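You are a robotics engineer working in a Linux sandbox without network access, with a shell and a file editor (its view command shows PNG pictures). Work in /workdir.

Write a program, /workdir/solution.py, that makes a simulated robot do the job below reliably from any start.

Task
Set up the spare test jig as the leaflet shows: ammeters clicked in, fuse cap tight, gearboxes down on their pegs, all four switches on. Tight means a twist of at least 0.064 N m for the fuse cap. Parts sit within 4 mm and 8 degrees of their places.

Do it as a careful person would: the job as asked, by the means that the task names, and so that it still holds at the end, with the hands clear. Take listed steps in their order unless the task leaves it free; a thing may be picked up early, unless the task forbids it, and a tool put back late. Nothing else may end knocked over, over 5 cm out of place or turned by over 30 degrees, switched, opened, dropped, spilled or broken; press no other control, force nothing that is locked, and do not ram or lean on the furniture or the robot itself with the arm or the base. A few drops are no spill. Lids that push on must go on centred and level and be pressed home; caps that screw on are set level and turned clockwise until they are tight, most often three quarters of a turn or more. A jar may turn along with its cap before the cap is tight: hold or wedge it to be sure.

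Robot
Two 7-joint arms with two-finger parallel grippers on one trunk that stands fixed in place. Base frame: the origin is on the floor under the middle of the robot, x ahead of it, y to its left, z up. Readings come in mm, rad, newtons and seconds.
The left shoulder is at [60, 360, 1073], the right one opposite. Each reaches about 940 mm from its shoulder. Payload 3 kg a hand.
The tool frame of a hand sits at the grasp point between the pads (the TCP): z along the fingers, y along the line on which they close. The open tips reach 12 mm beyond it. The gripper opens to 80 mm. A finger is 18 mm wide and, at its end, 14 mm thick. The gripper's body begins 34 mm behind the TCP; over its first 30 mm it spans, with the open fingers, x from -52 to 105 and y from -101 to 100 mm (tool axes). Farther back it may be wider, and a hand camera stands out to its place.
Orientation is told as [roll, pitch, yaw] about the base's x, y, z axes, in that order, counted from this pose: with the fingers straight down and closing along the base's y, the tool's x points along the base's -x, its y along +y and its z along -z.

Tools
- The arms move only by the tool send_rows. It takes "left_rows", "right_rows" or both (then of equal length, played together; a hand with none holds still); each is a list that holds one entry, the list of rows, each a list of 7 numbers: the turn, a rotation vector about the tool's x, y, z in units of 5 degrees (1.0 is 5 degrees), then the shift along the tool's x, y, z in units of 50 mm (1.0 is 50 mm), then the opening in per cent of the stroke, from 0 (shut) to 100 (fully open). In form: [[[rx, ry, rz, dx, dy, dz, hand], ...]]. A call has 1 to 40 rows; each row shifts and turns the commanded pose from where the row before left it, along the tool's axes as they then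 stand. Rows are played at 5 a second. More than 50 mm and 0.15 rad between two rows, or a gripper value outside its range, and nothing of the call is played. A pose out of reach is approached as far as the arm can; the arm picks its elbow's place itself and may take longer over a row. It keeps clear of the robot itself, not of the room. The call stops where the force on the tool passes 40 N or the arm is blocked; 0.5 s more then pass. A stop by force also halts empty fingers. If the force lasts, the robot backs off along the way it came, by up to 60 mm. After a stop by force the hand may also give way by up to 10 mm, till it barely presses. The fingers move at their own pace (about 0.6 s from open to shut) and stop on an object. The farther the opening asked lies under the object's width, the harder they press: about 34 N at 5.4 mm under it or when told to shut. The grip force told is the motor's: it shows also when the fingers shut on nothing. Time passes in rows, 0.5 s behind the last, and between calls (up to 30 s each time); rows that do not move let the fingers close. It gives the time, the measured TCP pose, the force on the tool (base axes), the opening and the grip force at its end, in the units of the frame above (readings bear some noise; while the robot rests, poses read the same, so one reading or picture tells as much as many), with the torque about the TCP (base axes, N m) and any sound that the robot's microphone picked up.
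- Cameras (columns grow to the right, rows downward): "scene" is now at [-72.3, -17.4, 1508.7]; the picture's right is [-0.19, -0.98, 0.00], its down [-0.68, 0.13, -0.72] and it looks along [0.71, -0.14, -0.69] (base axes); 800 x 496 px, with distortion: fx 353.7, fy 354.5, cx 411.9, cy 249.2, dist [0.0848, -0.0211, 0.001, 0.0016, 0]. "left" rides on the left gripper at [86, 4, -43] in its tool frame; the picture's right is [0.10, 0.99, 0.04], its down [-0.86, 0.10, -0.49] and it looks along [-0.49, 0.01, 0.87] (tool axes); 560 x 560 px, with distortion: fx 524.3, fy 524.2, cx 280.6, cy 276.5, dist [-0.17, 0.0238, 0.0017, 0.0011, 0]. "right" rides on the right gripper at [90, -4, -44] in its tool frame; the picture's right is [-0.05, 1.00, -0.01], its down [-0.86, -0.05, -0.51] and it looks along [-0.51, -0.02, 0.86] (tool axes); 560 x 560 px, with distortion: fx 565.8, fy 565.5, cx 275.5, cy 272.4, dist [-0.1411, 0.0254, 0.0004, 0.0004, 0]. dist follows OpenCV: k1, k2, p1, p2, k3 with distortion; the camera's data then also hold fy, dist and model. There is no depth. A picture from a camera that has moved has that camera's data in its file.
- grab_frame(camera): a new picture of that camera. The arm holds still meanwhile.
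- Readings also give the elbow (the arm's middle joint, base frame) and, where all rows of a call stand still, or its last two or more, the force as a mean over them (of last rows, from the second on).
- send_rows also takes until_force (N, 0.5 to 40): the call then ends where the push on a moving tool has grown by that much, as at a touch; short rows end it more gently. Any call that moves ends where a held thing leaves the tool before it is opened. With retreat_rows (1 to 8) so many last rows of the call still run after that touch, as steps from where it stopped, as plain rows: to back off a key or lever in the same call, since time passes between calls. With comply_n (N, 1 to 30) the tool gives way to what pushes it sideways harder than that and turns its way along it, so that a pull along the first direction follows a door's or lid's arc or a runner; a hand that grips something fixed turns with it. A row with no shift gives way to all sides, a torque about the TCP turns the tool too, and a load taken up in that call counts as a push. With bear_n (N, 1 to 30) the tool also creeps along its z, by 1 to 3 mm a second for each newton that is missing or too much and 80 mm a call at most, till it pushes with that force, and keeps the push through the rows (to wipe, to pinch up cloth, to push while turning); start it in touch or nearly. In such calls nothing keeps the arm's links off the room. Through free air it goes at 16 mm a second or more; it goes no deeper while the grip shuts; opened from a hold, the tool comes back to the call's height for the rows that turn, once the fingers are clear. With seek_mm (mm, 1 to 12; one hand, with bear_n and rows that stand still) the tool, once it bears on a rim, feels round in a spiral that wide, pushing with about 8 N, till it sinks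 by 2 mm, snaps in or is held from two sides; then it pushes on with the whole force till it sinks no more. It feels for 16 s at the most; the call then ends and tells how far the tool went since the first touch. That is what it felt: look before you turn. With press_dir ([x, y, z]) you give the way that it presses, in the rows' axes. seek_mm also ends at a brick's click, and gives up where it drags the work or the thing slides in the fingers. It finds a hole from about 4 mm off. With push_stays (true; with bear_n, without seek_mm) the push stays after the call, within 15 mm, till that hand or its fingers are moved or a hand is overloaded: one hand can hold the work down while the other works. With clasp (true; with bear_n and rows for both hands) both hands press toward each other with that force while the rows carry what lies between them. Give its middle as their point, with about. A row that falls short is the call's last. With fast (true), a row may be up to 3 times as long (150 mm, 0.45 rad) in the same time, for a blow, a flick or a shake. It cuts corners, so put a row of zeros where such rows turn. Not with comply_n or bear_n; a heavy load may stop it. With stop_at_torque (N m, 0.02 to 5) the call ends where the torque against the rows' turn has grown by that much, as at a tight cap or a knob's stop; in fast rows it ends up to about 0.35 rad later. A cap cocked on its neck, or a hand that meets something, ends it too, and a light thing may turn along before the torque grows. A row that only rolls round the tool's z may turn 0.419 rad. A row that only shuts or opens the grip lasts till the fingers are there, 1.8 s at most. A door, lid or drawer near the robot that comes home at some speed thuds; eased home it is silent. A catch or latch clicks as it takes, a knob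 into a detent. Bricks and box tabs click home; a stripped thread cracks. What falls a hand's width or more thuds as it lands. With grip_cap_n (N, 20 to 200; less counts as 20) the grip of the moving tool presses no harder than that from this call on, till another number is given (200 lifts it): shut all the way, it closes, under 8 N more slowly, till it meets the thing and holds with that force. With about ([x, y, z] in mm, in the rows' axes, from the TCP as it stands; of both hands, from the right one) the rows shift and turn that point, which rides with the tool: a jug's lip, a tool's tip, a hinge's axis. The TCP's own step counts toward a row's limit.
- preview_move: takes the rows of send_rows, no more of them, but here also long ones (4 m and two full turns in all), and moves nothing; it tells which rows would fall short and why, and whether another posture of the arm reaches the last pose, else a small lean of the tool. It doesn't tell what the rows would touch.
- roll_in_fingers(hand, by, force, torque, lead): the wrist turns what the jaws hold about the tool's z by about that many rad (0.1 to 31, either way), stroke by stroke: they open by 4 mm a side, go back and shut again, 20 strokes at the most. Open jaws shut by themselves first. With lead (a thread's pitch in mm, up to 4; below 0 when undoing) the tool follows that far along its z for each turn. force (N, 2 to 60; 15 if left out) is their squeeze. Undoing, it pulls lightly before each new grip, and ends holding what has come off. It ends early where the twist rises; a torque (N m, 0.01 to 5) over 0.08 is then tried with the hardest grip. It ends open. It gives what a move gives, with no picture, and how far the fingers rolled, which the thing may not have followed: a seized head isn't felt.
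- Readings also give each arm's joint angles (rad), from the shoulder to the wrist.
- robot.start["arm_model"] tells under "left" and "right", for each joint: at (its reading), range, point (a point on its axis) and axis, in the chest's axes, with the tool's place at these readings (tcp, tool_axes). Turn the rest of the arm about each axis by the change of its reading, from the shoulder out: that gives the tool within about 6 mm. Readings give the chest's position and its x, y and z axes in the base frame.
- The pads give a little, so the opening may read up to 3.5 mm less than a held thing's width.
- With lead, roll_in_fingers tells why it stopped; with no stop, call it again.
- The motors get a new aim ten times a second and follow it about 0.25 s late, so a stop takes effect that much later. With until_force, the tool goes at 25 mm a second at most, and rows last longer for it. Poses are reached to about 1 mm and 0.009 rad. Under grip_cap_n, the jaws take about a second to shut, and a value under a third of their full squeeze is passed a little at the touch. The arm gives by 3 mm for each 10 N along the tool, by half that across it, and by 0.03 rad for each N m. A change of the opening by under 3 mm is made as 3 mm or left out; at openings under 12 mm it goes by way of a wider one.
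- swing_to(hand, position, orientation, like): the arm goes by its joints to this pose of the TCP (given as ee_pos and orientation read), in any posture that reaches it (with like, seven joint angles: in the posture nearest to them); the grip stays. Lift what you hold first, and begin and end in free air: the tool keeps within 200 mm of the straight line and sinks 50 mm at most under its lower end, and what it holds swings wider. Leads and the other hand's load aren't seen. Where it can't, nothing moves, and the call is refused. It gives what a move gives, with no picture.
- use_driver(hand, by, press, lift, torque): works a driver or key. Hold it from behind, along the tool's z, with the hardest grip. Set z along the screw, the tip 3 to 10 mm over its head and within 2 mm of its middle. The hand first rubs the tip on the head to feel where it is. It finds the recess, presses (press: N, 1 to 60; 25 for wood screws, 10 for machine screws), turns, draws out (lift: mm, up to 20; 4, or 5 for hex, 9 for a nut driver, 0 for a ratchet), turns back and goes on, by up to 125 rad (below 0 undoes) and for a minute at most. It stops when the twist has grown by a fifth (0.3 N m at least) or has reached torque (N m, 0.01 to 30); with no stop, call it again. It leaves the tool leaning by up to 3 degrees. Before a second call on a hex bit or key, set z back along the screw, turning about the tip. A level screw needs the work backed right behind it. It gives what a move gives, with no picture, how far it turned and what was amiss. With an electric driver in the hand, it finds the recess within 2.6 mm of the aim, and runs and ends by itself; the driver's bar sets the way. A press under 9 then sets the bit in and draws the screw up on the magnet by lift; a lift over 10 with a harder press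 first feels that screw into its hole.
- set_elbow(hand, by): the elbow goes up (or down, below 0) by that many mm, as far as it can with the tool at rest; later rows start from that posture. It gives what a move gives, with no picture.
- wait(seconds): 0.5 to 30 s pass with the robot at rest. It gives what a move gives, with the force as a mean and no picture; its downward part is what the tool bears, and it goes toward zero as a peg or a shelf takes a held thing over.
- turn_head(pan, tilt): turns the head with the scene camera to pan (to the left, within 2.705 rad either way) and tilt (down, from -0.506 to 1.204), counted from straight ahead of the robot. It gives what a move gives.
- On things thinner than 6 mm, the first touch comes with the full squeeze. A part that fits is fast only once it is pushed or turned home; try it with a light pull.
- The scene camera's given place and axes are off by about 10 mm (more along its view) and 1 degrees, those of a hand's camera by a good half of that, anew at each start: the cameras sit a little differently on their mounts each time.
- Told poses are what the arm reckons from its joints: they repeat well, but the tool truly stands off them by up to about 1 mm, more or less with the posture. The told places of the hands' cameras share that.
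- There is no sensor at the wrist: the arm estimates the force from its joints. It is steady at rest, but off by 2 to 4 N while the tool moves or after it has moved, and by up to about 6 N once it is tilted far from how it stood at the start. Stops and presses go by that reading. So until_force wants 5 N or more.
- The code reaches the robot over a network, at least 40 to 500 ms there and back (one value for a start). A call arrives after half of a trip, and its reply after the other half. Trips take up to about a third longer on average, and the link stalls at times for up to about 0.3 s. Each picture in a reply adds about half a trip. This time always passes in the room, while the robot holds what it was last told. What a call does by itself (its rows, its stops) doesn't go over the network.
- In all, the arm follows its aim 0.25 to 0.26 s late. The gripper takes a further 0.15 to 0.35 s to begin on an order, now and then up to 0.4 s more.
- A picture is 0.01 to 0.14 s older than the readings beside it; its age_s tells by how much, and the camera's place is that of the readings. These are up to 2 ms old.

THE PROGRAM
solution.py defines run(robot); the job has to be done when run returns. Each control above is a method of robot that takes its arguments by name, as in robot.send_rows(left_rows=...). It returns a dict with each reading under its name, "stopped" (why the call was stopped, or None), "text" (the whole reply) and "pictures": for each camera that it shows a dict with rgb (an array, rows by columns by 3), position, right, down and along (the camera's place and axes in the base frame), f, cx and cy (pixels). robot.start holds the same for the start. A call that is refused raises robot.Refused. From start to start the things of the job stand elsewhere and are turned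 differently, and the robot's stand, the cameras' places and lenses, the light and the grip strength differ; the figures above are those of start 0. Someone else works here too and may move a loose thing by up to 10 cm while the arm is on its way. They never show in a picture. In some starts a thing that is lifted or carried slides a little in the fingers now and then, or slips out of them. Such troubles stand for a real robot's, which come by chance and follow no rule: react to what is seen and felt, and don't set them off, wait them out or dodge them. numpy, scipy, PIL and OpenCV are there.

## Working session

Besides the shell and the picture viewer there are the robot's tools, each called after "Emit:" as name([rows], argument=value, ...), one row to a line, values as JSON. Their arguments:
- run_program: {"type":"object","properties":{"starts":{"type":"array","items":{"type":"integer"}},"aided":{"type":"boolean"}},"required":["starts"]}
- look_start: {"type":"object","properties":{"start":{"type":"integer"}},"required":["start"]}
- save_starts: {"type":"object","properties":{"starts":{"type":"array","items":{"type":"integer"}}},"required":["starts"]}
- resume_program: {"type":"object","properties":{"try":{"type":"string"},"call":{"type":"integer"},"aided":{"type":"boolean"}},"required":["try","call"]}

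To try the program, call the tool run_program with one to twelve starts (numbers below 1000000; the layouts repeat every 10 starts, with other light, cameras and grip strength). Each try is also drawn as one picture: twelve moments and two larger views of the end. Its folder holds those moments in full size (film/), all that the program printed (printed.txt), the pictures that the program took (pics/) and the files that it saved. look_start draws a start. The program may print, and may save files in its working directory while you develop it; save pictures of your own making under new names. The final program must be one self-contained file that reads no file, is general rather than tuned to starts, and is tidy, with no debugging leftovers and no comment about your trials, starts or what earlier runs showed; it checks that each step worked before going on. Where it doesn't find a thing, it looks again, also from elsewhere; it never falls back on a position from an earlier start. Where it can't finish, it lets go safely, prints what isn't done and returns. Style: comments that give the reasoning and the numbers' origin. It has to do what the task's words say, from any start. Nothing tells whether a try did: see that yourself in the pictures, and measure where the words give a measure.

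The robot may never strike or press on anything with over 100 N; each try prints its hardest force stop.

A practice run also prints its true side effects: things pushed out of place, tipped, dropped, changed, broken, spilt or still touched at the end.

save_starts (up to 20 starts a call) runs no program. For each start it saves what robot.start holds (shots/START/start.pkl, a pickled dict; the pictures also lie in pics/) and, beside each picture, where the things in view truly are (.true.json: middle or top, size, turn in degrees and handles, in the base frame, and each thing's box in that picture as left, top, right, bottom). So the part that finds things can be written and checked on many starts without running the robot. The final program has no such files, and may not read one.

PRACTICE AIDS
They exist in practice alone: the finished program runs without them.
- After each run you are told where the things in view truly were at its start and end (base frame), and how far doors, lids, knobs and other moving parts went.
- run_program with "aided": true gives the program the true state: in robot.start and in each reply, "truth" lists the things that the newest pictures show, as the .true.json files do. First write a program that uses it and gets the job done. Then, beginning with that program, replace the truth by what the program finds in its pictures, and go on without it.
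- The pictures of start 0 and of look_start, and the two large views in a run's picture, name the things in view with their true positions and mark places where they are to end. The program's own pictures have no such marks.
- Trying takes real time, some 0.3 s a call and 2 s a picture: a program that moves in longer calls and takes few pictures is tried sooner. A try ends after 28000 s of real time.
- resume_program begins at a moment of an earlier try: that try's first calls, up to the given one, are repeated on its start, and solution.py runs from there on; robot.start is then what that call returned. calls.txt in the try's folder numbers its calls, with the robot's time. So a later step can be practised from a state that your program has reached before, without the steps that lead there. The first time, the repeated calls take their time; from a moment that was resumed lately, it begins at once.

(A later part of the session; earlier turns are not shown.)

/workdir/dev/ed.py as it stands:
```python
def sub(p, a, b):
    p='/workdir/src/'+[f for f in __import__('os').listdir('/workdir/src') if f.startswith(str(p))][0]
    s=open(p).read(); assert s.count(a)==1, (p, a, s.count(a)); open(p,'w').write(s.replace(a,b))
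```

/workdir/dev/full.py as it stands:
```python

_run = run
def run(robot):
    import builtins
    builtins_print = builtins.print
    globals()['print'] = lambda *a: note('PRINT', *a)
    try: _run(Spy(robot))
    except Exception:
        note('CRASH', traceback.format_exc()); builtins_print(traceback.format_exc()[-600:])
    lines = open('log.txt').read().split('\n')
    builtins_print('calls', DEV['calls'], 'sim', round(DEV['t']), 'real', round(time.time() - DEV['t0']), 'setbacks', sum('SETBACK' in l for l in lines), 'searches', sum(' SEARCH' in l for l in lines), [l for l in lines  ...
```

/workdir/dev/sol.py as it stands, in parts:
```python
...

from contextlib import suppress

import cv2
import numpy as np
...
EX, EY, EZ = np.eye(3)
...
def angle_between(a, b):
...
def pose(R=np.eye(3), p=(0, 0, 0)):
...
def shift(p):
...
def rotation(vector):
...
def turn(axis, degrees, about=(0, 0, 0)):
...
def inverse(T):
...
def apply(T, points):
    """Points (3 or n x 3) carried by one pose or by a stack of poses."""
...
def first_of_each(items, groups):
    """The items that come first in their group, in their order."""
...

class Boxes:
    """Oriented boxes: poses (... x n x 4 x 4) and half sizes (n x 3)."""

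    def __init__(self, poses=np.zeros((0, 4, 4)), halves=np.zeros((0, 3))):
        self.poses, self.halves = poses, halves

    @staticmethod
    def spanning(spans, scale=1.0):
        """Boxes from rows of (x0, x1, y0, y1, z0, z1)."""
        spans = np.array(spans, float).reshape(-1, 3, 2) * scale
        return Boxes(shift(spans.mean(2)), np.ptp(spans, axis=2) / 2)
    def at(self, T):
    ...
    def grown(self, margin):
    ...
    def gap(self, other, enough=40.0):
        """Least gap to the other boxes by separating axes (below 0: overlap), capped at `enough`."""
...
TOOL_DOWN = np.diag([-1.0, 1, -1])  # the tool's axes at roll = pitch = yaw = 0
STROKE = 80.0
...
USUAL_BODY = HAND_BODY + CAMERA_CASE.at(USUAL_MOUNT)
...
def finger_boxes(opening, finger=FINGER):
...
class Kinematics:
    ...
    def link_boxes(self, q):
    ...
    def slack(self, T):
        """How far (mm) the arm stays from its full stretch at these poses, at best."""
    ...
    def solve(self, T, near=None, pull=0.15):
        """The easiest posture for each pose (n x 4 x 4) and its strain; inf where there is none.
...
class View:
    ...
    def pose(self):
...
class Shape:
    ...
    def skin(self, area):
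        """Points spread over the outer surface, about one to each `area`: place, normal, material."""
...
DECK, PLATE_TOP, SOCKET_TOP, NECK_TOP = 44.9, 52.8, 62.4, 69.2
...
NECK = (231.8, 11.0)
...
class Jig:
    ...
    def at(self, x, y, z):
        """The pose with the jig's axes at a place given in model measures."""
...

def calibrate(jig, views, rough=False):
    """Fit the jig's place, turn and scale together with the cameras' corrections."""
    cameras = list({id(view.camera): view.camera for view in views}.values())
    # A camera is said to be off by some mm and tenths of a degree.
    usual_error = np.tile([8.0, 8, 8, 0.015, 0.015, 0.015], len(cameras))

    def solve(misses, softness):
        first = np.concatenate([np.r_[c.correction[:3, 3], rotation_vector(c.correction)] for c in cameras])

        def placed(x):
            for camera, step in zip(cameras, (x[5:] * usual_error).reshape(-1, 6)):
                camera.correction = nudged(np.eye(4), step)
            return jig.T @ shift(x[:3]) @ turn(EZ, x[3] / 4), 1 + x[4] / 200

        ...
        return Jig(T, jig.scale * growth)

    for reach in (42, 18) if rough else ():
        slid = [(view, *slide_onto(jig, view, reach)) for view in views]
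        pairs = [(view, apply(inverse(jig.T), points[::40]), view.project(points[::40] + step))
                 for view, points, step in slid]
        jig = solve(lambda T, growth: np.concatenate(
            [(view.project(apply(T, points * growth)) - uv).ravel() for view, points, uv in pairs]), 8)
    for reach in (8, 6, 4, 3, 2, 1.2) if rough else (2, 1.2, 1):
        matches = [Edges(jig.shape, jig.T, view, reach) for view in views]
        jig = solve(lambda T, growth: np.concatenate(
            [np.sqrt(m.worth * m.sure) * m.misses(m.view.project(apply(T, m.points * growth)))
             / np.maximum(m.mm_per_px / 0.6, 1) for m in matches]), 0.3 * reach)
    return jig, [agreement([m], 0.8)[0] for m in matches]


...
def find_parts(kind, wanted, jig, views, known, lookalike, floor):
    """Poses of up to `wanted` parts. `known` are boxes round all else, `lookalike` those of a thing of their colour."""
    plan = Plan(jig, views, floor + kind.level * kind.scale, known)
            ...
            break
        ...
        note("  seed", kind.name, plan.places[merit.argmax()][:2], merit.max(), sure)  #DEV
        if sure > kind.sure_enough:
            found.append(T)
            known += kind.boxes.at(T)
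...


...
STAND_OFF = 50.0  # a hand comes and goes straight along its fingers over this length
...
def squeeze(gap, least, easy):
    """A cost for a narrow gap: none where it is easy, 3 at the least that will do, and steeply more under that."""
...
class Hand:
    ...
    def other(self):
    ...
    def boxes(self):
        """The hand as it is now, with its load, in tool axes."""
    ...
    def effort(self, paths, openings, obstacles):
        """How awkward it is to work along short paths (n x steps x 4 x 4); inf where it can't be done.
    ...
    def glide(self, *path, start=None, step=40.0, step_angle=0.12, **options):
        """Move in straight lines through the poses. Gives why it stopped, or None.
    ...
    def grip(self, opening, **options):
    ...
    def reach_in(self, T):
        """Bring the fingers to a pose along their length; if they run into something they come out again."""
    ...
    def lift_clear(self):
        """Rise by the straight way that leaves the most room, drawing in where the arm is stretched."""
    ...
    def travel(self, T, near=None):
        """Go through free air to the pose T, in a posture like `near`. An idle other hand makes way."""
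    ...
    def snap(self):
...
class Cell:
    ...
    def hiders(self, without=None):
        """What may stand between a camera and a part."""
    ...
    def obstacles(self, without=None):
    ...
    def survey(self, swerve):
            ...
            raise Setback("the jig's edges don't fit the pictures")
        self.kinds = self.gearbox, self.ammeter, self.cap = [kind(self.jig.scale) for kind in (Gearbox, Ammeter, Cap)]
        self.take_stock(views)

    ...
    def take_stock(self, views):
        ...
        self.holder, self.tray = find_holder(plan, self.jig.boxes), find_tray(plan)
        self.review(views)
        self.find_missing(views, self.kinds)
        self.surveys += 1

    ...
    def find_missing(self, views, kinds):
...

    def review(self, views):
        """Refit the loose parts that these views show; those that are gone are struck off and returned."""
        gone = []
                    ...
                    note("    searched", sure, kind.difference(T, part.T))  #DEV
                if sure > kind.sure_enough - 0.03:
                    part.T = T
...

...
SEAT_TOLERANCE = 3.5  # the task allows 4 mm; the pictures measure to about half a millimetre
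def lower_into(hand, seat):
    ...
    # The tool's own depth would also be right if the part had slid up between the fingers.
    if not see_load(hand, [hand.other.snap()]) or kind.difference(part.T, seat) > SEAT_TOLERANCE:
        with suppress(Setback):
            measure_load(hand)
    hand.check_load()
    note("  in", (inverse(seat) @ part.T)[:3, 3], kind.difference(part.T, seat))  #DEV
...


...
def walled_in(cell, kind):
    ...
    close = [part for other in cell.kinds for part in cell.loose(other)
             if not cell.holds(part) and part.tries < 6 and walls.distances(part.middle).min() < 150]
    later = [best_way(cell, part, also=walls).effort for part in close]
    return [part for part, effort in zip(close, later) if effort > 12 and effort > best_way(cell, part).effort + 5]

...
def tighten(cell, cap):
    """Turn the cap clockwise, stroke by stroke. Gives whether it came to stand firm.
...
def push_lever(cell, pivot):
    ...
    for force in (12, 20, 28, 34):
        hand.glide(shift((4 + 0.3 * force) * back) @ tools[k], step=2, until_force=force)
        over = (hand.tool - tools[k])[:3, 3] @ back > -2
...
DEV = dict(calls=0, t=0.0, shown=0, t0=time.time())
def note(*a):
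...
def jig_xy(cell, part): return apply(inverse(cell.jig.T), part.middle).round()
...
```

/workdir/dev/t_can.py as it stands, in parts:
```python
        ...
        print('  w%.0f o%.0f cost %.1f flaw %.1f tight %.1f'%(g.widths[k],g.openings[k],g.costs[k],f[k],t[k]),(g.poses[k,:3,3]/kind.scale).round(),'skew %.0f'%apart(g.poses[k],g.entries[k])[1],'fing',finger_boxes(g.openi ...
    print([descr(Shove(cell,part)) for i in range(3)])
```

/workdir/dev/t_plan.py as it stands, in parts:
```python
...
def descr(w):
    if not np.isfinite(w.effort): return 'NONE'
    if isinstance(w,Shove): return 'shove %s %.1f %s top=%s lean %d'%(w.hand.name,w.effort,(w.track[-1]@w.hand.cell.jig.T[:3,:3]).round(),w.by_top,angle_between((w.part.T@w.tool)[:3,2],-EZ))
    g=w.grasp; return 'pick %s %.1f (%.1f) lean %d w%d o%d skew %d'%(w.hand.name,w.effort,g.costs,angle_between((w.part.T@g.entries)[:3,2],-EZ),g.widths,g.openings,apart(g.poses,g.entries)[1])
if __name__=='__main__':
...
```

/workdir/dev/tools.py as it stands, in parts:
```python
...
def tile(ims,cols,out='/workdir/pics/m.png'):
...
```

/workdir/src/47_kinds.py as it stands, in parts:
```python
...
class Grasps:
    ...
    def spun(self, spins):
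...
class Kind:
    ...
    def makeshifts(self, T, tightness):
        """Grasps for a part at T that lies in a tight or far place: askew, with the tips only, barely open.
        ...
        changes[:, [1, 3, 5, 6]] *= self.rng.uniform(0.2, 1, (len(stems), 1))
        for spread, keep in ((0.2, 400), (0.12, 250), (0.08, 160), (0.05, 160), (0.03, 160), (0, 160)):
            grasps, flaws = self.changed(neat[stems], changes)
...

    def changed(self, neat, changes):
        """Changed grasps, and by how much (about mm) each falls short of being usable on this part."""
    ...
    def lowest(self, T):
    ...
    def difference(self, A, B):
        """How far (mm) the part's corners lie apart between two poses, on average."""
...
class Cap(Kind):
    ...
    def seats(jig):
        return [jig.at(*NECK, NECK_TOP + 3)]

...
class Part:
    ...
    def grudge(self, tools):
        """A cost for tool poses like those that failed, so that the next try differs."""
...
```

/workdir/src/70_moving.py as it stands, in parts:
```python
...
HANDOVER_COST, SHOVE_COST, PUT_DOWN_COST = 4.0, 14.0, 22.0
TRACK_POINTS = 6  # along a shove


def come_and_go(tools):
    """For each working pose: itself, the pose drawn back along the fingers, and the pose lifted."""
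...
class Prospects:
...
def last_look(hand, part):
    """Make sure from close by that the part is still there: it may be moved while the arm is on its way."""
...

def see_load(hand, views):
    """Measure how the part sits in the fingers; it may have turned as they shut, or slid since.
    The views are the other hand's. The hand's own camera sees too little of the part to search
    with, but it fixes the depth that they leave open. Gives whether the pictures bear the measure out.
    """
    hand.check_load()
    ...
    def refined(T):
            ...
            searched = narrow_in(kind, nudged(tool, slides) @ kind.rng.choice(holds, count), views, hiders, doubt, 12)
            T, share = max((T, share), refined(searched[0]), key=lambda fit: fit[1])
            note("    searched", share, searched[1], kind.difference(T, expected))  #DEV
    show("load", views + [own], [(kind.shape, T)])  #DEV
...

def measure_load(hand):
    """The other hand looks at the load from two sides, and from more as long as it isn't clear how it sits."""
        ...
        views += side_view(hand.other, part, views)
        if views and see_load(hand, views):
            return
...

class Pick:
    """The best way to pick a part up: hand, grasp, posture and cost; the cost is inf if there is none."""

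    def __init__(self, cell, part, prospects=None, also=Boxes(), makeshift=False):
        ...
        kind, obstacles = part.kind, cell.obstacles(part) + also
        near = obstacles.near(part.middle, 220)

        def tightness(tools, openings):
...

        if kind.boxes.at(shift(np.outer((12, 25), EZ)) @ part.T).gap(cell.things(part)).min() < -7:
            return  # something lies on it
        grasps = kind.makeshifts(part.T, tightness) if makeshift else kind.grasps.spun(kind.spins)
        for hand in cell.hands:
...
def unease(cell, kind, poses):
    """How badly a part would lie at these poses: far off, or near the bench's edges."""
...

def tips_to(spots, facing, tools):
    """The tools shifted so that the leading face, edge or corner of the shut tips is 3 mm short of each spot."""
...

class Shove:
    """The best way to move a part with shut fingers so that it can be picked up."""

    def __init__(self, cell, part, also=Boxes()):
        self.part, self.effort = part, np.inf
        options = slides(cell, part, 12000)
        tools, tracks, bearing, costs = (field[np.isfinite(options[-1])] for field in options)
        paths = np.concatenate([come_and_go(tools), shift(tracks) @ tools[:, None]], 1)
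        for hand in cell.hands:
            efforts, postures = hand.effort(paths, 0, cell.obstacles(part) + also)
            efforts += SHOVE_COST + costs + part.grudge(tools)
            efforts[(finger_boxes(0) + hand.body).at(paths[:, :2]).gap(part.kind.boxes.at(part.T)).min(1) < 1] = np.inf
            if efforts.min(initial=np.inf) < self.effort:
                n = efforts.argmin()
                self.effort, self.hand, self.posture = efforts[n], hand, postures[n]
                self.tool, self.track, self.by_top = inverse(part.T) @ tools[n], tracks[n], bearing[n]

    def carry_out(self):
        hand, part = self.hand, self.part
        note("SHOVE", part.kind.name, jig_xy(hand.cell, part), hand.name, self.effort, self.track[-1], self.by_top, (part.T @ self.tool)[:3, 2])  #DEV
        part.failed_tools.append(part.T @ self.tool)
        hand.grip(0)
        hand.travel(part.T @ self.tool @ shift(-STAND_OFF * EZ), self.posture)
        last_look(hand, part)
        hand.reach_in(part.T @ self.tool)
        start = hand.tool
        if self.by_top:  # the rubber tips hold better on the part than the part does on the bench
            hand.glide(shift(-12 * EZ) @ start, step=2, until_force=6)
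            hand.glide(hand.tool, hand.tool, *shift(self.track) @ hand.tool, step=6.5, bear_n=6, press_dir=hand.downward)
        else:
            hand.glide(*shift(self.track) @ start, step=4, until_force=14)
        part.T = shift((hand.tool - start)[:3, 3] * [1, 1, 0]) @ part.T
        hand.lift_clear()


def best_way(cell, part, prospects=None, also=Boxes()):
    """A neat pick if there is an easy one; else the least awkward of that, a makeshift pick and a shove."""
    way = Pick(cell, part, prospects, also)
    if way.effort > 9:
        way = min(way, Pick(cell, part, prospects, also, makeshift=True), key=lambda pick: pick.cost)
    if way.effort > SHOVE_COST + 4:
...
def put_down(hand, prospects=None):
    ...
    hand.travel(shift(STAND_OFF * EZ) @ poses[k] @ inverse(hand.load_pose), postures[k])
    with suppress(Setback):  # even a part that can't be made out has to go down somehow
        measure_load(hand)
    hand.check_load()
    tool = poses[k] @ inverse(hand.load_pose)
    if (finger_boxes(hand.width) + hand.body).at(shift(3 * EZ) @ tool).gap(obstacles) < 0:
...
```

```bash
cd /workdir/dev && python - <<'EOF'
from ed import sub
# calibration over all views
sub(45,'''def calibrate(jig, views, rough=False):
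    """Fit the jig's place, turn and scale together with the cameras' corrections."""
''','''def calibrate(jig, views, rough=False):
    """Fit the jig's place, turn and scale together with the cameras' corrections.

    Also gives the share of the jig's edges that each view then bears out.
    """
''')
sub(45,"for reach in (8, 6, 4, 3, 2, 1.2) if rough else (2, 1.2, 1):","for reach in (8, 6, 4, 3, 2, 1.2) if rough else (3, 2.5, 2, 2, 1.5, 1.2):")
sub(60,'''        self.kinds = self.gearbox, self.ammeter, self.cap = [kind(self.jig.scale) for kind in (Gearbox, Ammeter, Cap)]
''','''        self.jig = calibrate(self.jig, views)[0]  # the far views pin down its turn and scale
        note("jig", self.jig.T[:3, 3], self.jig.scale)  #DEV
        self.kinds = self.gearbox, self.ammeter, self.cap = [kind(self.jig.scale) for kind in (Gearbox, Ammeter, Cap)]
''')
# believing
sub(46,"        if sure > kind.sure_enough:\n","        if sure + np.clip(merit.max() - 0.7, -0.2, 0.3) / 4 > kind.sure_enough:\n")
sub(60,'''    def review(self, views):
        """Refit the loose parts that these views show; those that are gone are struck off and returned."""''','''    def review(self, views, credit=0.06):
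        """Refit the loose parts that these views show; those that are gone are struck off and returned."""''')
sub(60,"                if sure > kind.sure_enough - 0.03:","                if sure + credit > kind.sure_enough:")
sub(60,"        self.review(views)\n        self.find_missing(views, self.kinds)","        self.review(views, credit=-0.15)  # a doubtful part has to be found anew\n        self.find_missing(views, self.kinds)")
# cap seat
sub(47,"return [jig.at(*NECK, NECK_TOP + 3)]","return [jig.at(*NECK, NECK_TOP + 4.8)]  # on the thread's start; two turns take it 3 deeper")
sub(85,'''        with suppress(Setback):
            tight = tighten(cell, cap)
''','''        with suppress(Setback):
            tight = tighten(cell, cap)
        cap.T = cell.jig.at(*NECK, NECK_TOP + 1.9)
''')
sub(85,"tools[k], step=2, until_force=force)","tools[k], step=1, until_force=force)")
sub(80,"if effort > 12 and effort > best_way(cell, part).effort + 5]","if effort > 12 and effort >= best_way(cell, part).effort + 5]")
sub(80,"part.tries < 6","part.tries < 9")
# loyalty
sub(70,'''def see_load(hand, views):''','''def see_load(hand, views, loyalty=0.0):''')
sub(70,'''    with, but it fixes the depth that they leave open. Gives whether the pictures bear the measure out.
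''','''    with, but it fixes the depth that they leave open. Another hold than the expected one has to fit
    better by `loyalty`. Gives whether the pictures bear the measure out.
''')
sub(70,'''            T, share = max((T, share), refined(searched[0]), key=lambda fit: fit[1])
''','''            other_T, other_share = refined(searched[0])
            if other_share > share + loyalty * (share > 0.42):
                T, share = other_T, other_share
''')
sub(70,'''def measure_load(hand):''','''def measure_load(hand, loyalty=0.0):''')
sub(70,"        if views and see_load(hand, views):","        if views and see_load(hand, views, loyalty):")
sub(80,'''    if not see_load(hand, [hand.other.snap()]) or kind.difference(part.T, seat) > SEAT_TOLERANCE:
        with suppress(Setback):
            measure_load(hand)
''','''    # With its stem in the neck, the black cap between black fingers fits many a wrong pose as well.
    loyalty = 0.25 if kind is hand.cell.cap else 0.0
    if not see_load(hand, [hand.other.snap()], loyalty) or kind.difference(part.T, seat) > SEAT_TOLERANCE:
        with suppress(Setback):
            measure_load(hand, loyalty)
''')
# generic evolution
sub(10,'''

class Boxes:''','''

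def evolve(rng, stems, changes, low, high, cost_of):
    """Improve the changes (rows between low and high) to numbered stems by rounds of random steps.

    The best of each stem lives on, so that the outcome stays varied. Gives the best stems and their changes.
    """
    for spread, keep in ((0.2, 400), (0.12, 250), (0.08, 160), (0.05, 160), (0.03, 160), (0.015, 160), (0, 160)):
        order = np.argsort(cost_of(stems, changes))
        best = first_of_each(order, stems[order])[:keep]
        steps = rng.normal(size=(4000 // len(best) if spread else 1, len(best), len(low))) * spread * (high - low)
        steps *= rng.random(steps.shape) < 0.5
        steps[0] = 0
        stems, changes = np.tile(stems[best], len(steps)), np.clip(changes[best] + steps, low, high).reshape(-1, len(low))
    return stems, changes


class Boxes:''')
s=open('/workdir/src/47_kinds.py').read()
i=s.index("        for spread, keep in ((0.2"); j=s.index("    def changed(")
s=s[:i]+'''
        def cost_of(stems, changes):
            grasps, flaws = self.changed(neat[stems], changes)
            return grasps.costs + 4 * flaws + 3 * (flaws > 0) + tightness(T @ grasps.entries, grasps.openings)

        stems, changes = evolve(self.rng, stems, changes, low, high, cost_of)
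        grasps, flaws = self.changed(neat[stems], changes)
        return grasps[flaws == 0]

'''+s[j:]
open('/workdir/src/47_kinds.py','w').write(s)
s=open('/workdir/src/70_moving.py').read()
i=s.index("        near = obstacles.near(part.middle, 220)"); j=s.index("        if kind.boxes.at(shift(np.outer((12, 25)")
s=s[:i]+s[j:]
s=s.replace("kind.makeshifts(part.T, tightness)","kind.makeshifts(part.T, partial(tightness, cell.hands, obstacles))")
s=s.replace("        grasps = kind.makeshifts(part.T, partial(tightness, cell.hands, obstacles)) if makeshift else kind.grasps.spun(kind.spins)\n",
 "        grasps = (kind.makeshifts(part.T, partial(tightness, cell.hands, obstacles)) if makeshift\n                  else kind.grasps.spun(kind.spins))\n")
s=s.replace('''class Pick:
''','''def tightness(hands, obstacles, tools, openings):
    """Like Hand.effort, for the better hand, but it goes on growing where a pose can't be taken."""
    near = obstacles.near(tools[:, :3, 3].mean(0), 260)
    cost = squeeze(np.max([hand.arm.slack(tools) for hand in hands], 0), 4, 10)
    for T in (tools, tools @ shift(-STAND_OFF * EZ)):
        cost += squeeze(finger_boxes(openings).at(T).gap(near, 5), 1.3, 5) + squeeze(USUAL_BODY.at(T).gap(near, 15), 4, 15)
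    arm_cost, hopeful = np.full(len(tools), 40.0), cost < 30
    for hand in hands:
        q, strain = hand.arm.solve(tools[hopeful])
        strain += squeeze(hand.arm.link_boxes(q).gap(obstacles), 12, 40)
        arm_cost[hopeful] = np.minimum(arm_cost[hopeful], strain)
    return cost + arm_cost


class Pick:
''')
i=s.index("def tips_to("); j=s.index("def best_way(")
s=s[:i]+'''class Shove:
    """The best way to slide a part into the open, pushed from behind or drawn by its top.

    It is done with the shut tips, or with one finger of the open hand, which reaches farther sideways.
    """

    WAYS, LENGTHS = apply(turn(EZ, np.arange(0, 360, 3)), EX), np.arange(0, 161, 10.0)

    def __init__(self, cell, part, also=Boxes()):
        self.cell, self.part, self.effort = cell, part, np.inf
        self.obstacles = cell.obstacles(part) + also
        kind = part.kind
        T = max(part.T @ kind.spins, key=lambda T: T[2, 1])
        on_bench = kind.lowest(T) < cell.jig.bench + 3
        self.gains = self.slide_gains(on_bench)
        self.spots, normals = apply(T, kind.skin[0]), kind.skin[1] @ T[:3, :3].T
        from_middle = (self.spots - part.middle) * [1, 1, 0] / kind.size
        self.off_line = abs(np.cross(EZ, self.WAYS) @ from_middle.T)
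        # Pressed onto the holder or the tray, a part would take them along.
        self.on_top = (normals[:, 2] > 0.93) & (norm(from_middle, axis=1) < 0.6) & on_bench
        self.facing = np.where(self.on_top[:, None], EZ, normals)
        behind = (self.WAYS @ normals.T < -0.8) & (self.off_line < 0.4) & kind.passable
        self.touches = np.argwhere((self.on_top | behind) & (self.gains.max(1) > 1)[:, None])
        for hand in cell.hands:
            if len(self.touches) and norm(part.middle - hand.arm.shoulder) < 1030:
                self.try_with(hand)

    def slide_gains(self, on_bench):
        """How much better the part lies after a slide, by way and length; 0 where it would run into something."""
        cell, part, kind = self.cell, self.part, self.part.kind
        around = cell.hiders(part) + (cell.tray.grown([-5, -5, 30]) if on_bench else Boxes())
        poses = shift(self.WAYS[:, None] * self.LENGTHS[:, None]) @ part.T
        gaps = kind.boxes.at(poses).gap(around, 60)
        costs = unease(cell, kind, poses) - 1.5 * np.sqrt(np.maximum(gaps, 0)) + self.LENGTHS / 200
        free = np.minimum.accumulate(gaps, 1) > np.minimum(gaps[:, :1], 2) - 3
        if kind.roll:  # it would roll away sideways
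            free[abs(self.WAYS @ part.T[:3, 2]) < 0.9] = False
        return np.where(free, costs[:, :1] - costs, 0)

    def strokes(self, stems, changes):
        """For touches and fingers (stems) with leans, yaw and length (changes): path, opening and cost.

        A path comes to 3 mm short of the spot with the tip's leading face, edge or corner, and then slides it.
        """
        (way, spot), finger = self.touches[stems // 3].T, stems % 3 - 1
        length, facing = np.round(changes[:, 3]).astype(int), self.facing[spot]
        tools = pose(rotation(changes[:, :3] * [1, 1, 0])) @ turn(EZ, changes[:, 2]) @ pose(TOOL_DOWN)
        toward, halves = -(facing[:, None] @ tools[:, :3, :3])[:, 0], [9, 14, 11.5] - np.outer(7 * abs(finger), EY)
        leading = np.clip(toward / 0.3, -1, 1) * halves
        back = (abs(toward) * halves - toward * leading).sum(1, keepdims=True)
        tools = shift(self.spots[spot] + back * facing) @ tools @ shift(-leading - np.outer(finger * (STROKE / 2 + 7), EY))
        track = np.linspace(0, self.WAYS[way] * self.LENGTHS[length, None], 6, axis=1)
        costs = (2 * (self.gains.max() - self.gains[way, length]) + 20 * (self.gains[way, length] < 0.3)
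                 + 3 * ~self.on_top[spot] + 4 * self.off_line[way, spot] + 3 * norm(changes[:, :2], axis=1) + abs(finger))
        paths = np.concatenate([come_and_go(shift(3 * facing) @ tools), shift(track) @ tools[:, None]], 1)
        return paths, STROKE * abs(finger), costs

    def try_with(self, hand):
        rng, own = self.part.kind.rng, self.part.kind.boxes.at(self.part.T)

        def clearance(paths, openings):
            return np.min([(finger_boxes(openings) + hand.body).at(paths[:, 0] @ shift(-back * EZ)).gap(own, 3)
                           for back in (0, 15, 35)], 0)

        def cost_of(stems, changes):
            paths, openings, costs = self.strokes(stems, changes)
            return (costs + squeeze(clearance(paths, openings), 1.2, 2.5)
                    + np.max([tightness([hand], self.obstacles, paths[:, k], openings) for k in (3, 5, 6, 8)], 0))

        low, high = np.array([(-0.9, 0.9), (-0.9, 0.9), (-200, 200), (1, len(self.LENGTHS) - 1)]).T
        stems, changes = evolve(rng, rng.integers(3 * len(self.touches), size=9000), rng.uniform(low, high, (9000, 4)),
                                low, high, cost_of)
        paths, openings, costs = self.strokes(stems, changes)
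        efforts, postures = hand.effort(paths, openings, self.obstacles)
        efforts += np.where(clearance(paths, openings) > 1, SHOVE_COST + costs + self.part.grudge(paths[:, 0]), np.inf)
        k = efforts.argmin()
        if efforts[k] < self.effort:
            self.effort, self.hand, self.posture, self.opening = efforts[k], hand, postures[k], openings[k]
            self.path, self.by_top = inverse(self.part.T) @ paths[k], self.on_top[self.touches[stems[k] // 3, 1]]

    def carry_out(self):
        hand, part = self.hand, self.part
        note("SHOVE", part.kind.name, jig_xy(hand.cell, part), hand.name, self.effort, (part.T @ (self.path[-1] - self.path[3]))[:3, 3], self.by_top, self.opening, (part.T @ self.path[0])[:3, 2])  #DEV
        part.failed_tools.append(part.T @ self.path[0])
        hand.grip(self.opening)
        hand.travel(part.T @ self.path[1], self.posture)
        last_look(hand, part)
        path = part.T @ self.path
        hand.reach_in(path[0])
        if self.by_top:  # the rubber tips hold better on the part than the part does on the bench
            hand.glide(shift(-12 * EZ) @ hand.tool, step=2, until_force=6)
            track = shift((hand.tool - path[3])[:3, 3]) @ path[3:]
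            hand.glide(hand.tool, *track, step=6.5, bear_n=6, press_dir=hand.downward)
        else:
            hand.glide(*path[3:], step=4, until_force=14)
        part.T = shift((hand.tool - path[3])[:3, 3] * [1, 1, 0]) @ part.T
        hand.lift_clear()


'''+s[j:]
s=s.replace("TRACK_POINTS = 6  # along a shove\n","")
open('/workdir/src/70_moving.py','w').write(s)
sub('00',"from contextlib import suppress\n","from contextlib import suppress\nfrom functools import partial\n")
s=open('t_plan.py').read()
i=s.index("    if isinstance(w,Shove)"); j=s.index("    g=w.grasp")
s=s[:i]+"    if isinstance(w,Shove): P=inverse(w.cell.jig.T)@w.part.T@w.path; return 'shove %s %.1f %s top=%s o%d lean %d'%(w.hand.name,w.effort,(P[-1]-P[3])[:3,3].round(),w.by_top,w.opening,angle_between(P[0,:3,2],-EZ))\n"+s[j:]
open('t_plan.py','w').write(s)
EOF
cd ..; ./build.sh dev/full.py; cd dev; sed -i 's/print(\[descr(Shove(cell,part)) for i in range(3)\])/t=time.time(); print([descr(Shove(cell,part)) for i in range(3)],time.time()-t)/' t_can.py; OMP_NUM_THREADS=1 python t_can.py | grep -v -E "^ ?\[ *-?[01]|^1\.06"
```

```text
NONE 136
  w68 o78 cost 10.3 flaw 0.0 tight 34.0 [ 0. 18. 37.] skew 9 fing [26. 32. 40.] body [ 2. 28. 40.] slack [-27.0, 4.0]
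  w68 o80 cost 10.4 flaw 0.0 tight 35.1 [ 0. 17. 15.] skew 6 fing [13. 21. 38.] body [-1. 26. 30.] slack [-28.0, 6.0]
  w68 o80 cost 10.0 flaw 0.0 tight 36.3 [-0. 18. 43.] skew 7 fing [21. 40. 40.] body [ 5. 31. 40.] slack [-28.0, 5.0]
  w68 o80 cost 9.2 flaw 0.0 tight 38.4 [ 0. 14. 27.] skew 11 fing [14. 28. 40.] body [ 2. 25. 33.] slack [-44.0, 3.0]
['shove right 40.4 [-17. -11.   0.] top=False o80 lean 41', 'shove right 40.6 [-17. -11.  -0.] top=False o80 lean 41', 'shove right 40.0 [-28. -11.  -0.] top=False o80 lean 40'] 71.48826432228088
NONE 145
  w68 o79 cost 11.0 flaw 0.0 tight 70.5 [-0. 17. 29.] skew 12 fing [10. 19. 38.] body [-4. 21. 29.] slack [-16.0, 7.0]
  w68 o80 cost 10.0 flaw 0.0 tight 73.0 [ 0. 11. 11.] skew 14 fing [ 3.  8. 23.] body [-4. 15. 23.] slack [-37.0, 4.0]
  w68 o80 cost 10.5 flaw 0.0 tight 76.5 [-0. 11. 18.] skew 16 fing [ 4. 16. 32.] body [-5. 19. 26.] slack [-36.0, 5.0]
  w68 o80 cost 6.8 flaw 0.0 tight 81.8 [ 0.  9. 13.] skew 13 fing [ 2.  9. 25.] body [-7. 13. 25.] slack [-32.0, 5.0]
['shove right 32.6 [150.   2.   0.] top=True o80 lean 37', 'shove right 32.8 [150.   2.   0.] top=True o80 lean 37', 'shove right 33.7 [150.  10.   0.] top=True o80 lean 36'] 80.04666137695312
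```

```bash
cd /workdir && wc -l src/*.py && ls runs | tail -20
```

```text
    14 src/00_head.py
   193 src/10_geometry.py
   125 src/20_arm.py
   257 src/30_vision.py
    85 src/40_models.py
   123 src/45_jig.py
   228 src/46_finding.py
   236 src/47_kinds.py
   359 src/50_hand.py
   199 src/60_cell.py
   406 src/70_moving.py
   145 src/80_seating.py
   115 src/85_finishing.py
    53 src/90_main.py
  2538 total
024_start5
025_start5
026_start105
026_start108
027_start5
028_start5
029_start0
029_start3
029_start9
030_start5
031_start110
031_start112
031_start118
031_start119
032_start111
032_start113
032_start114
032_start116
032_start117
032_start120
```

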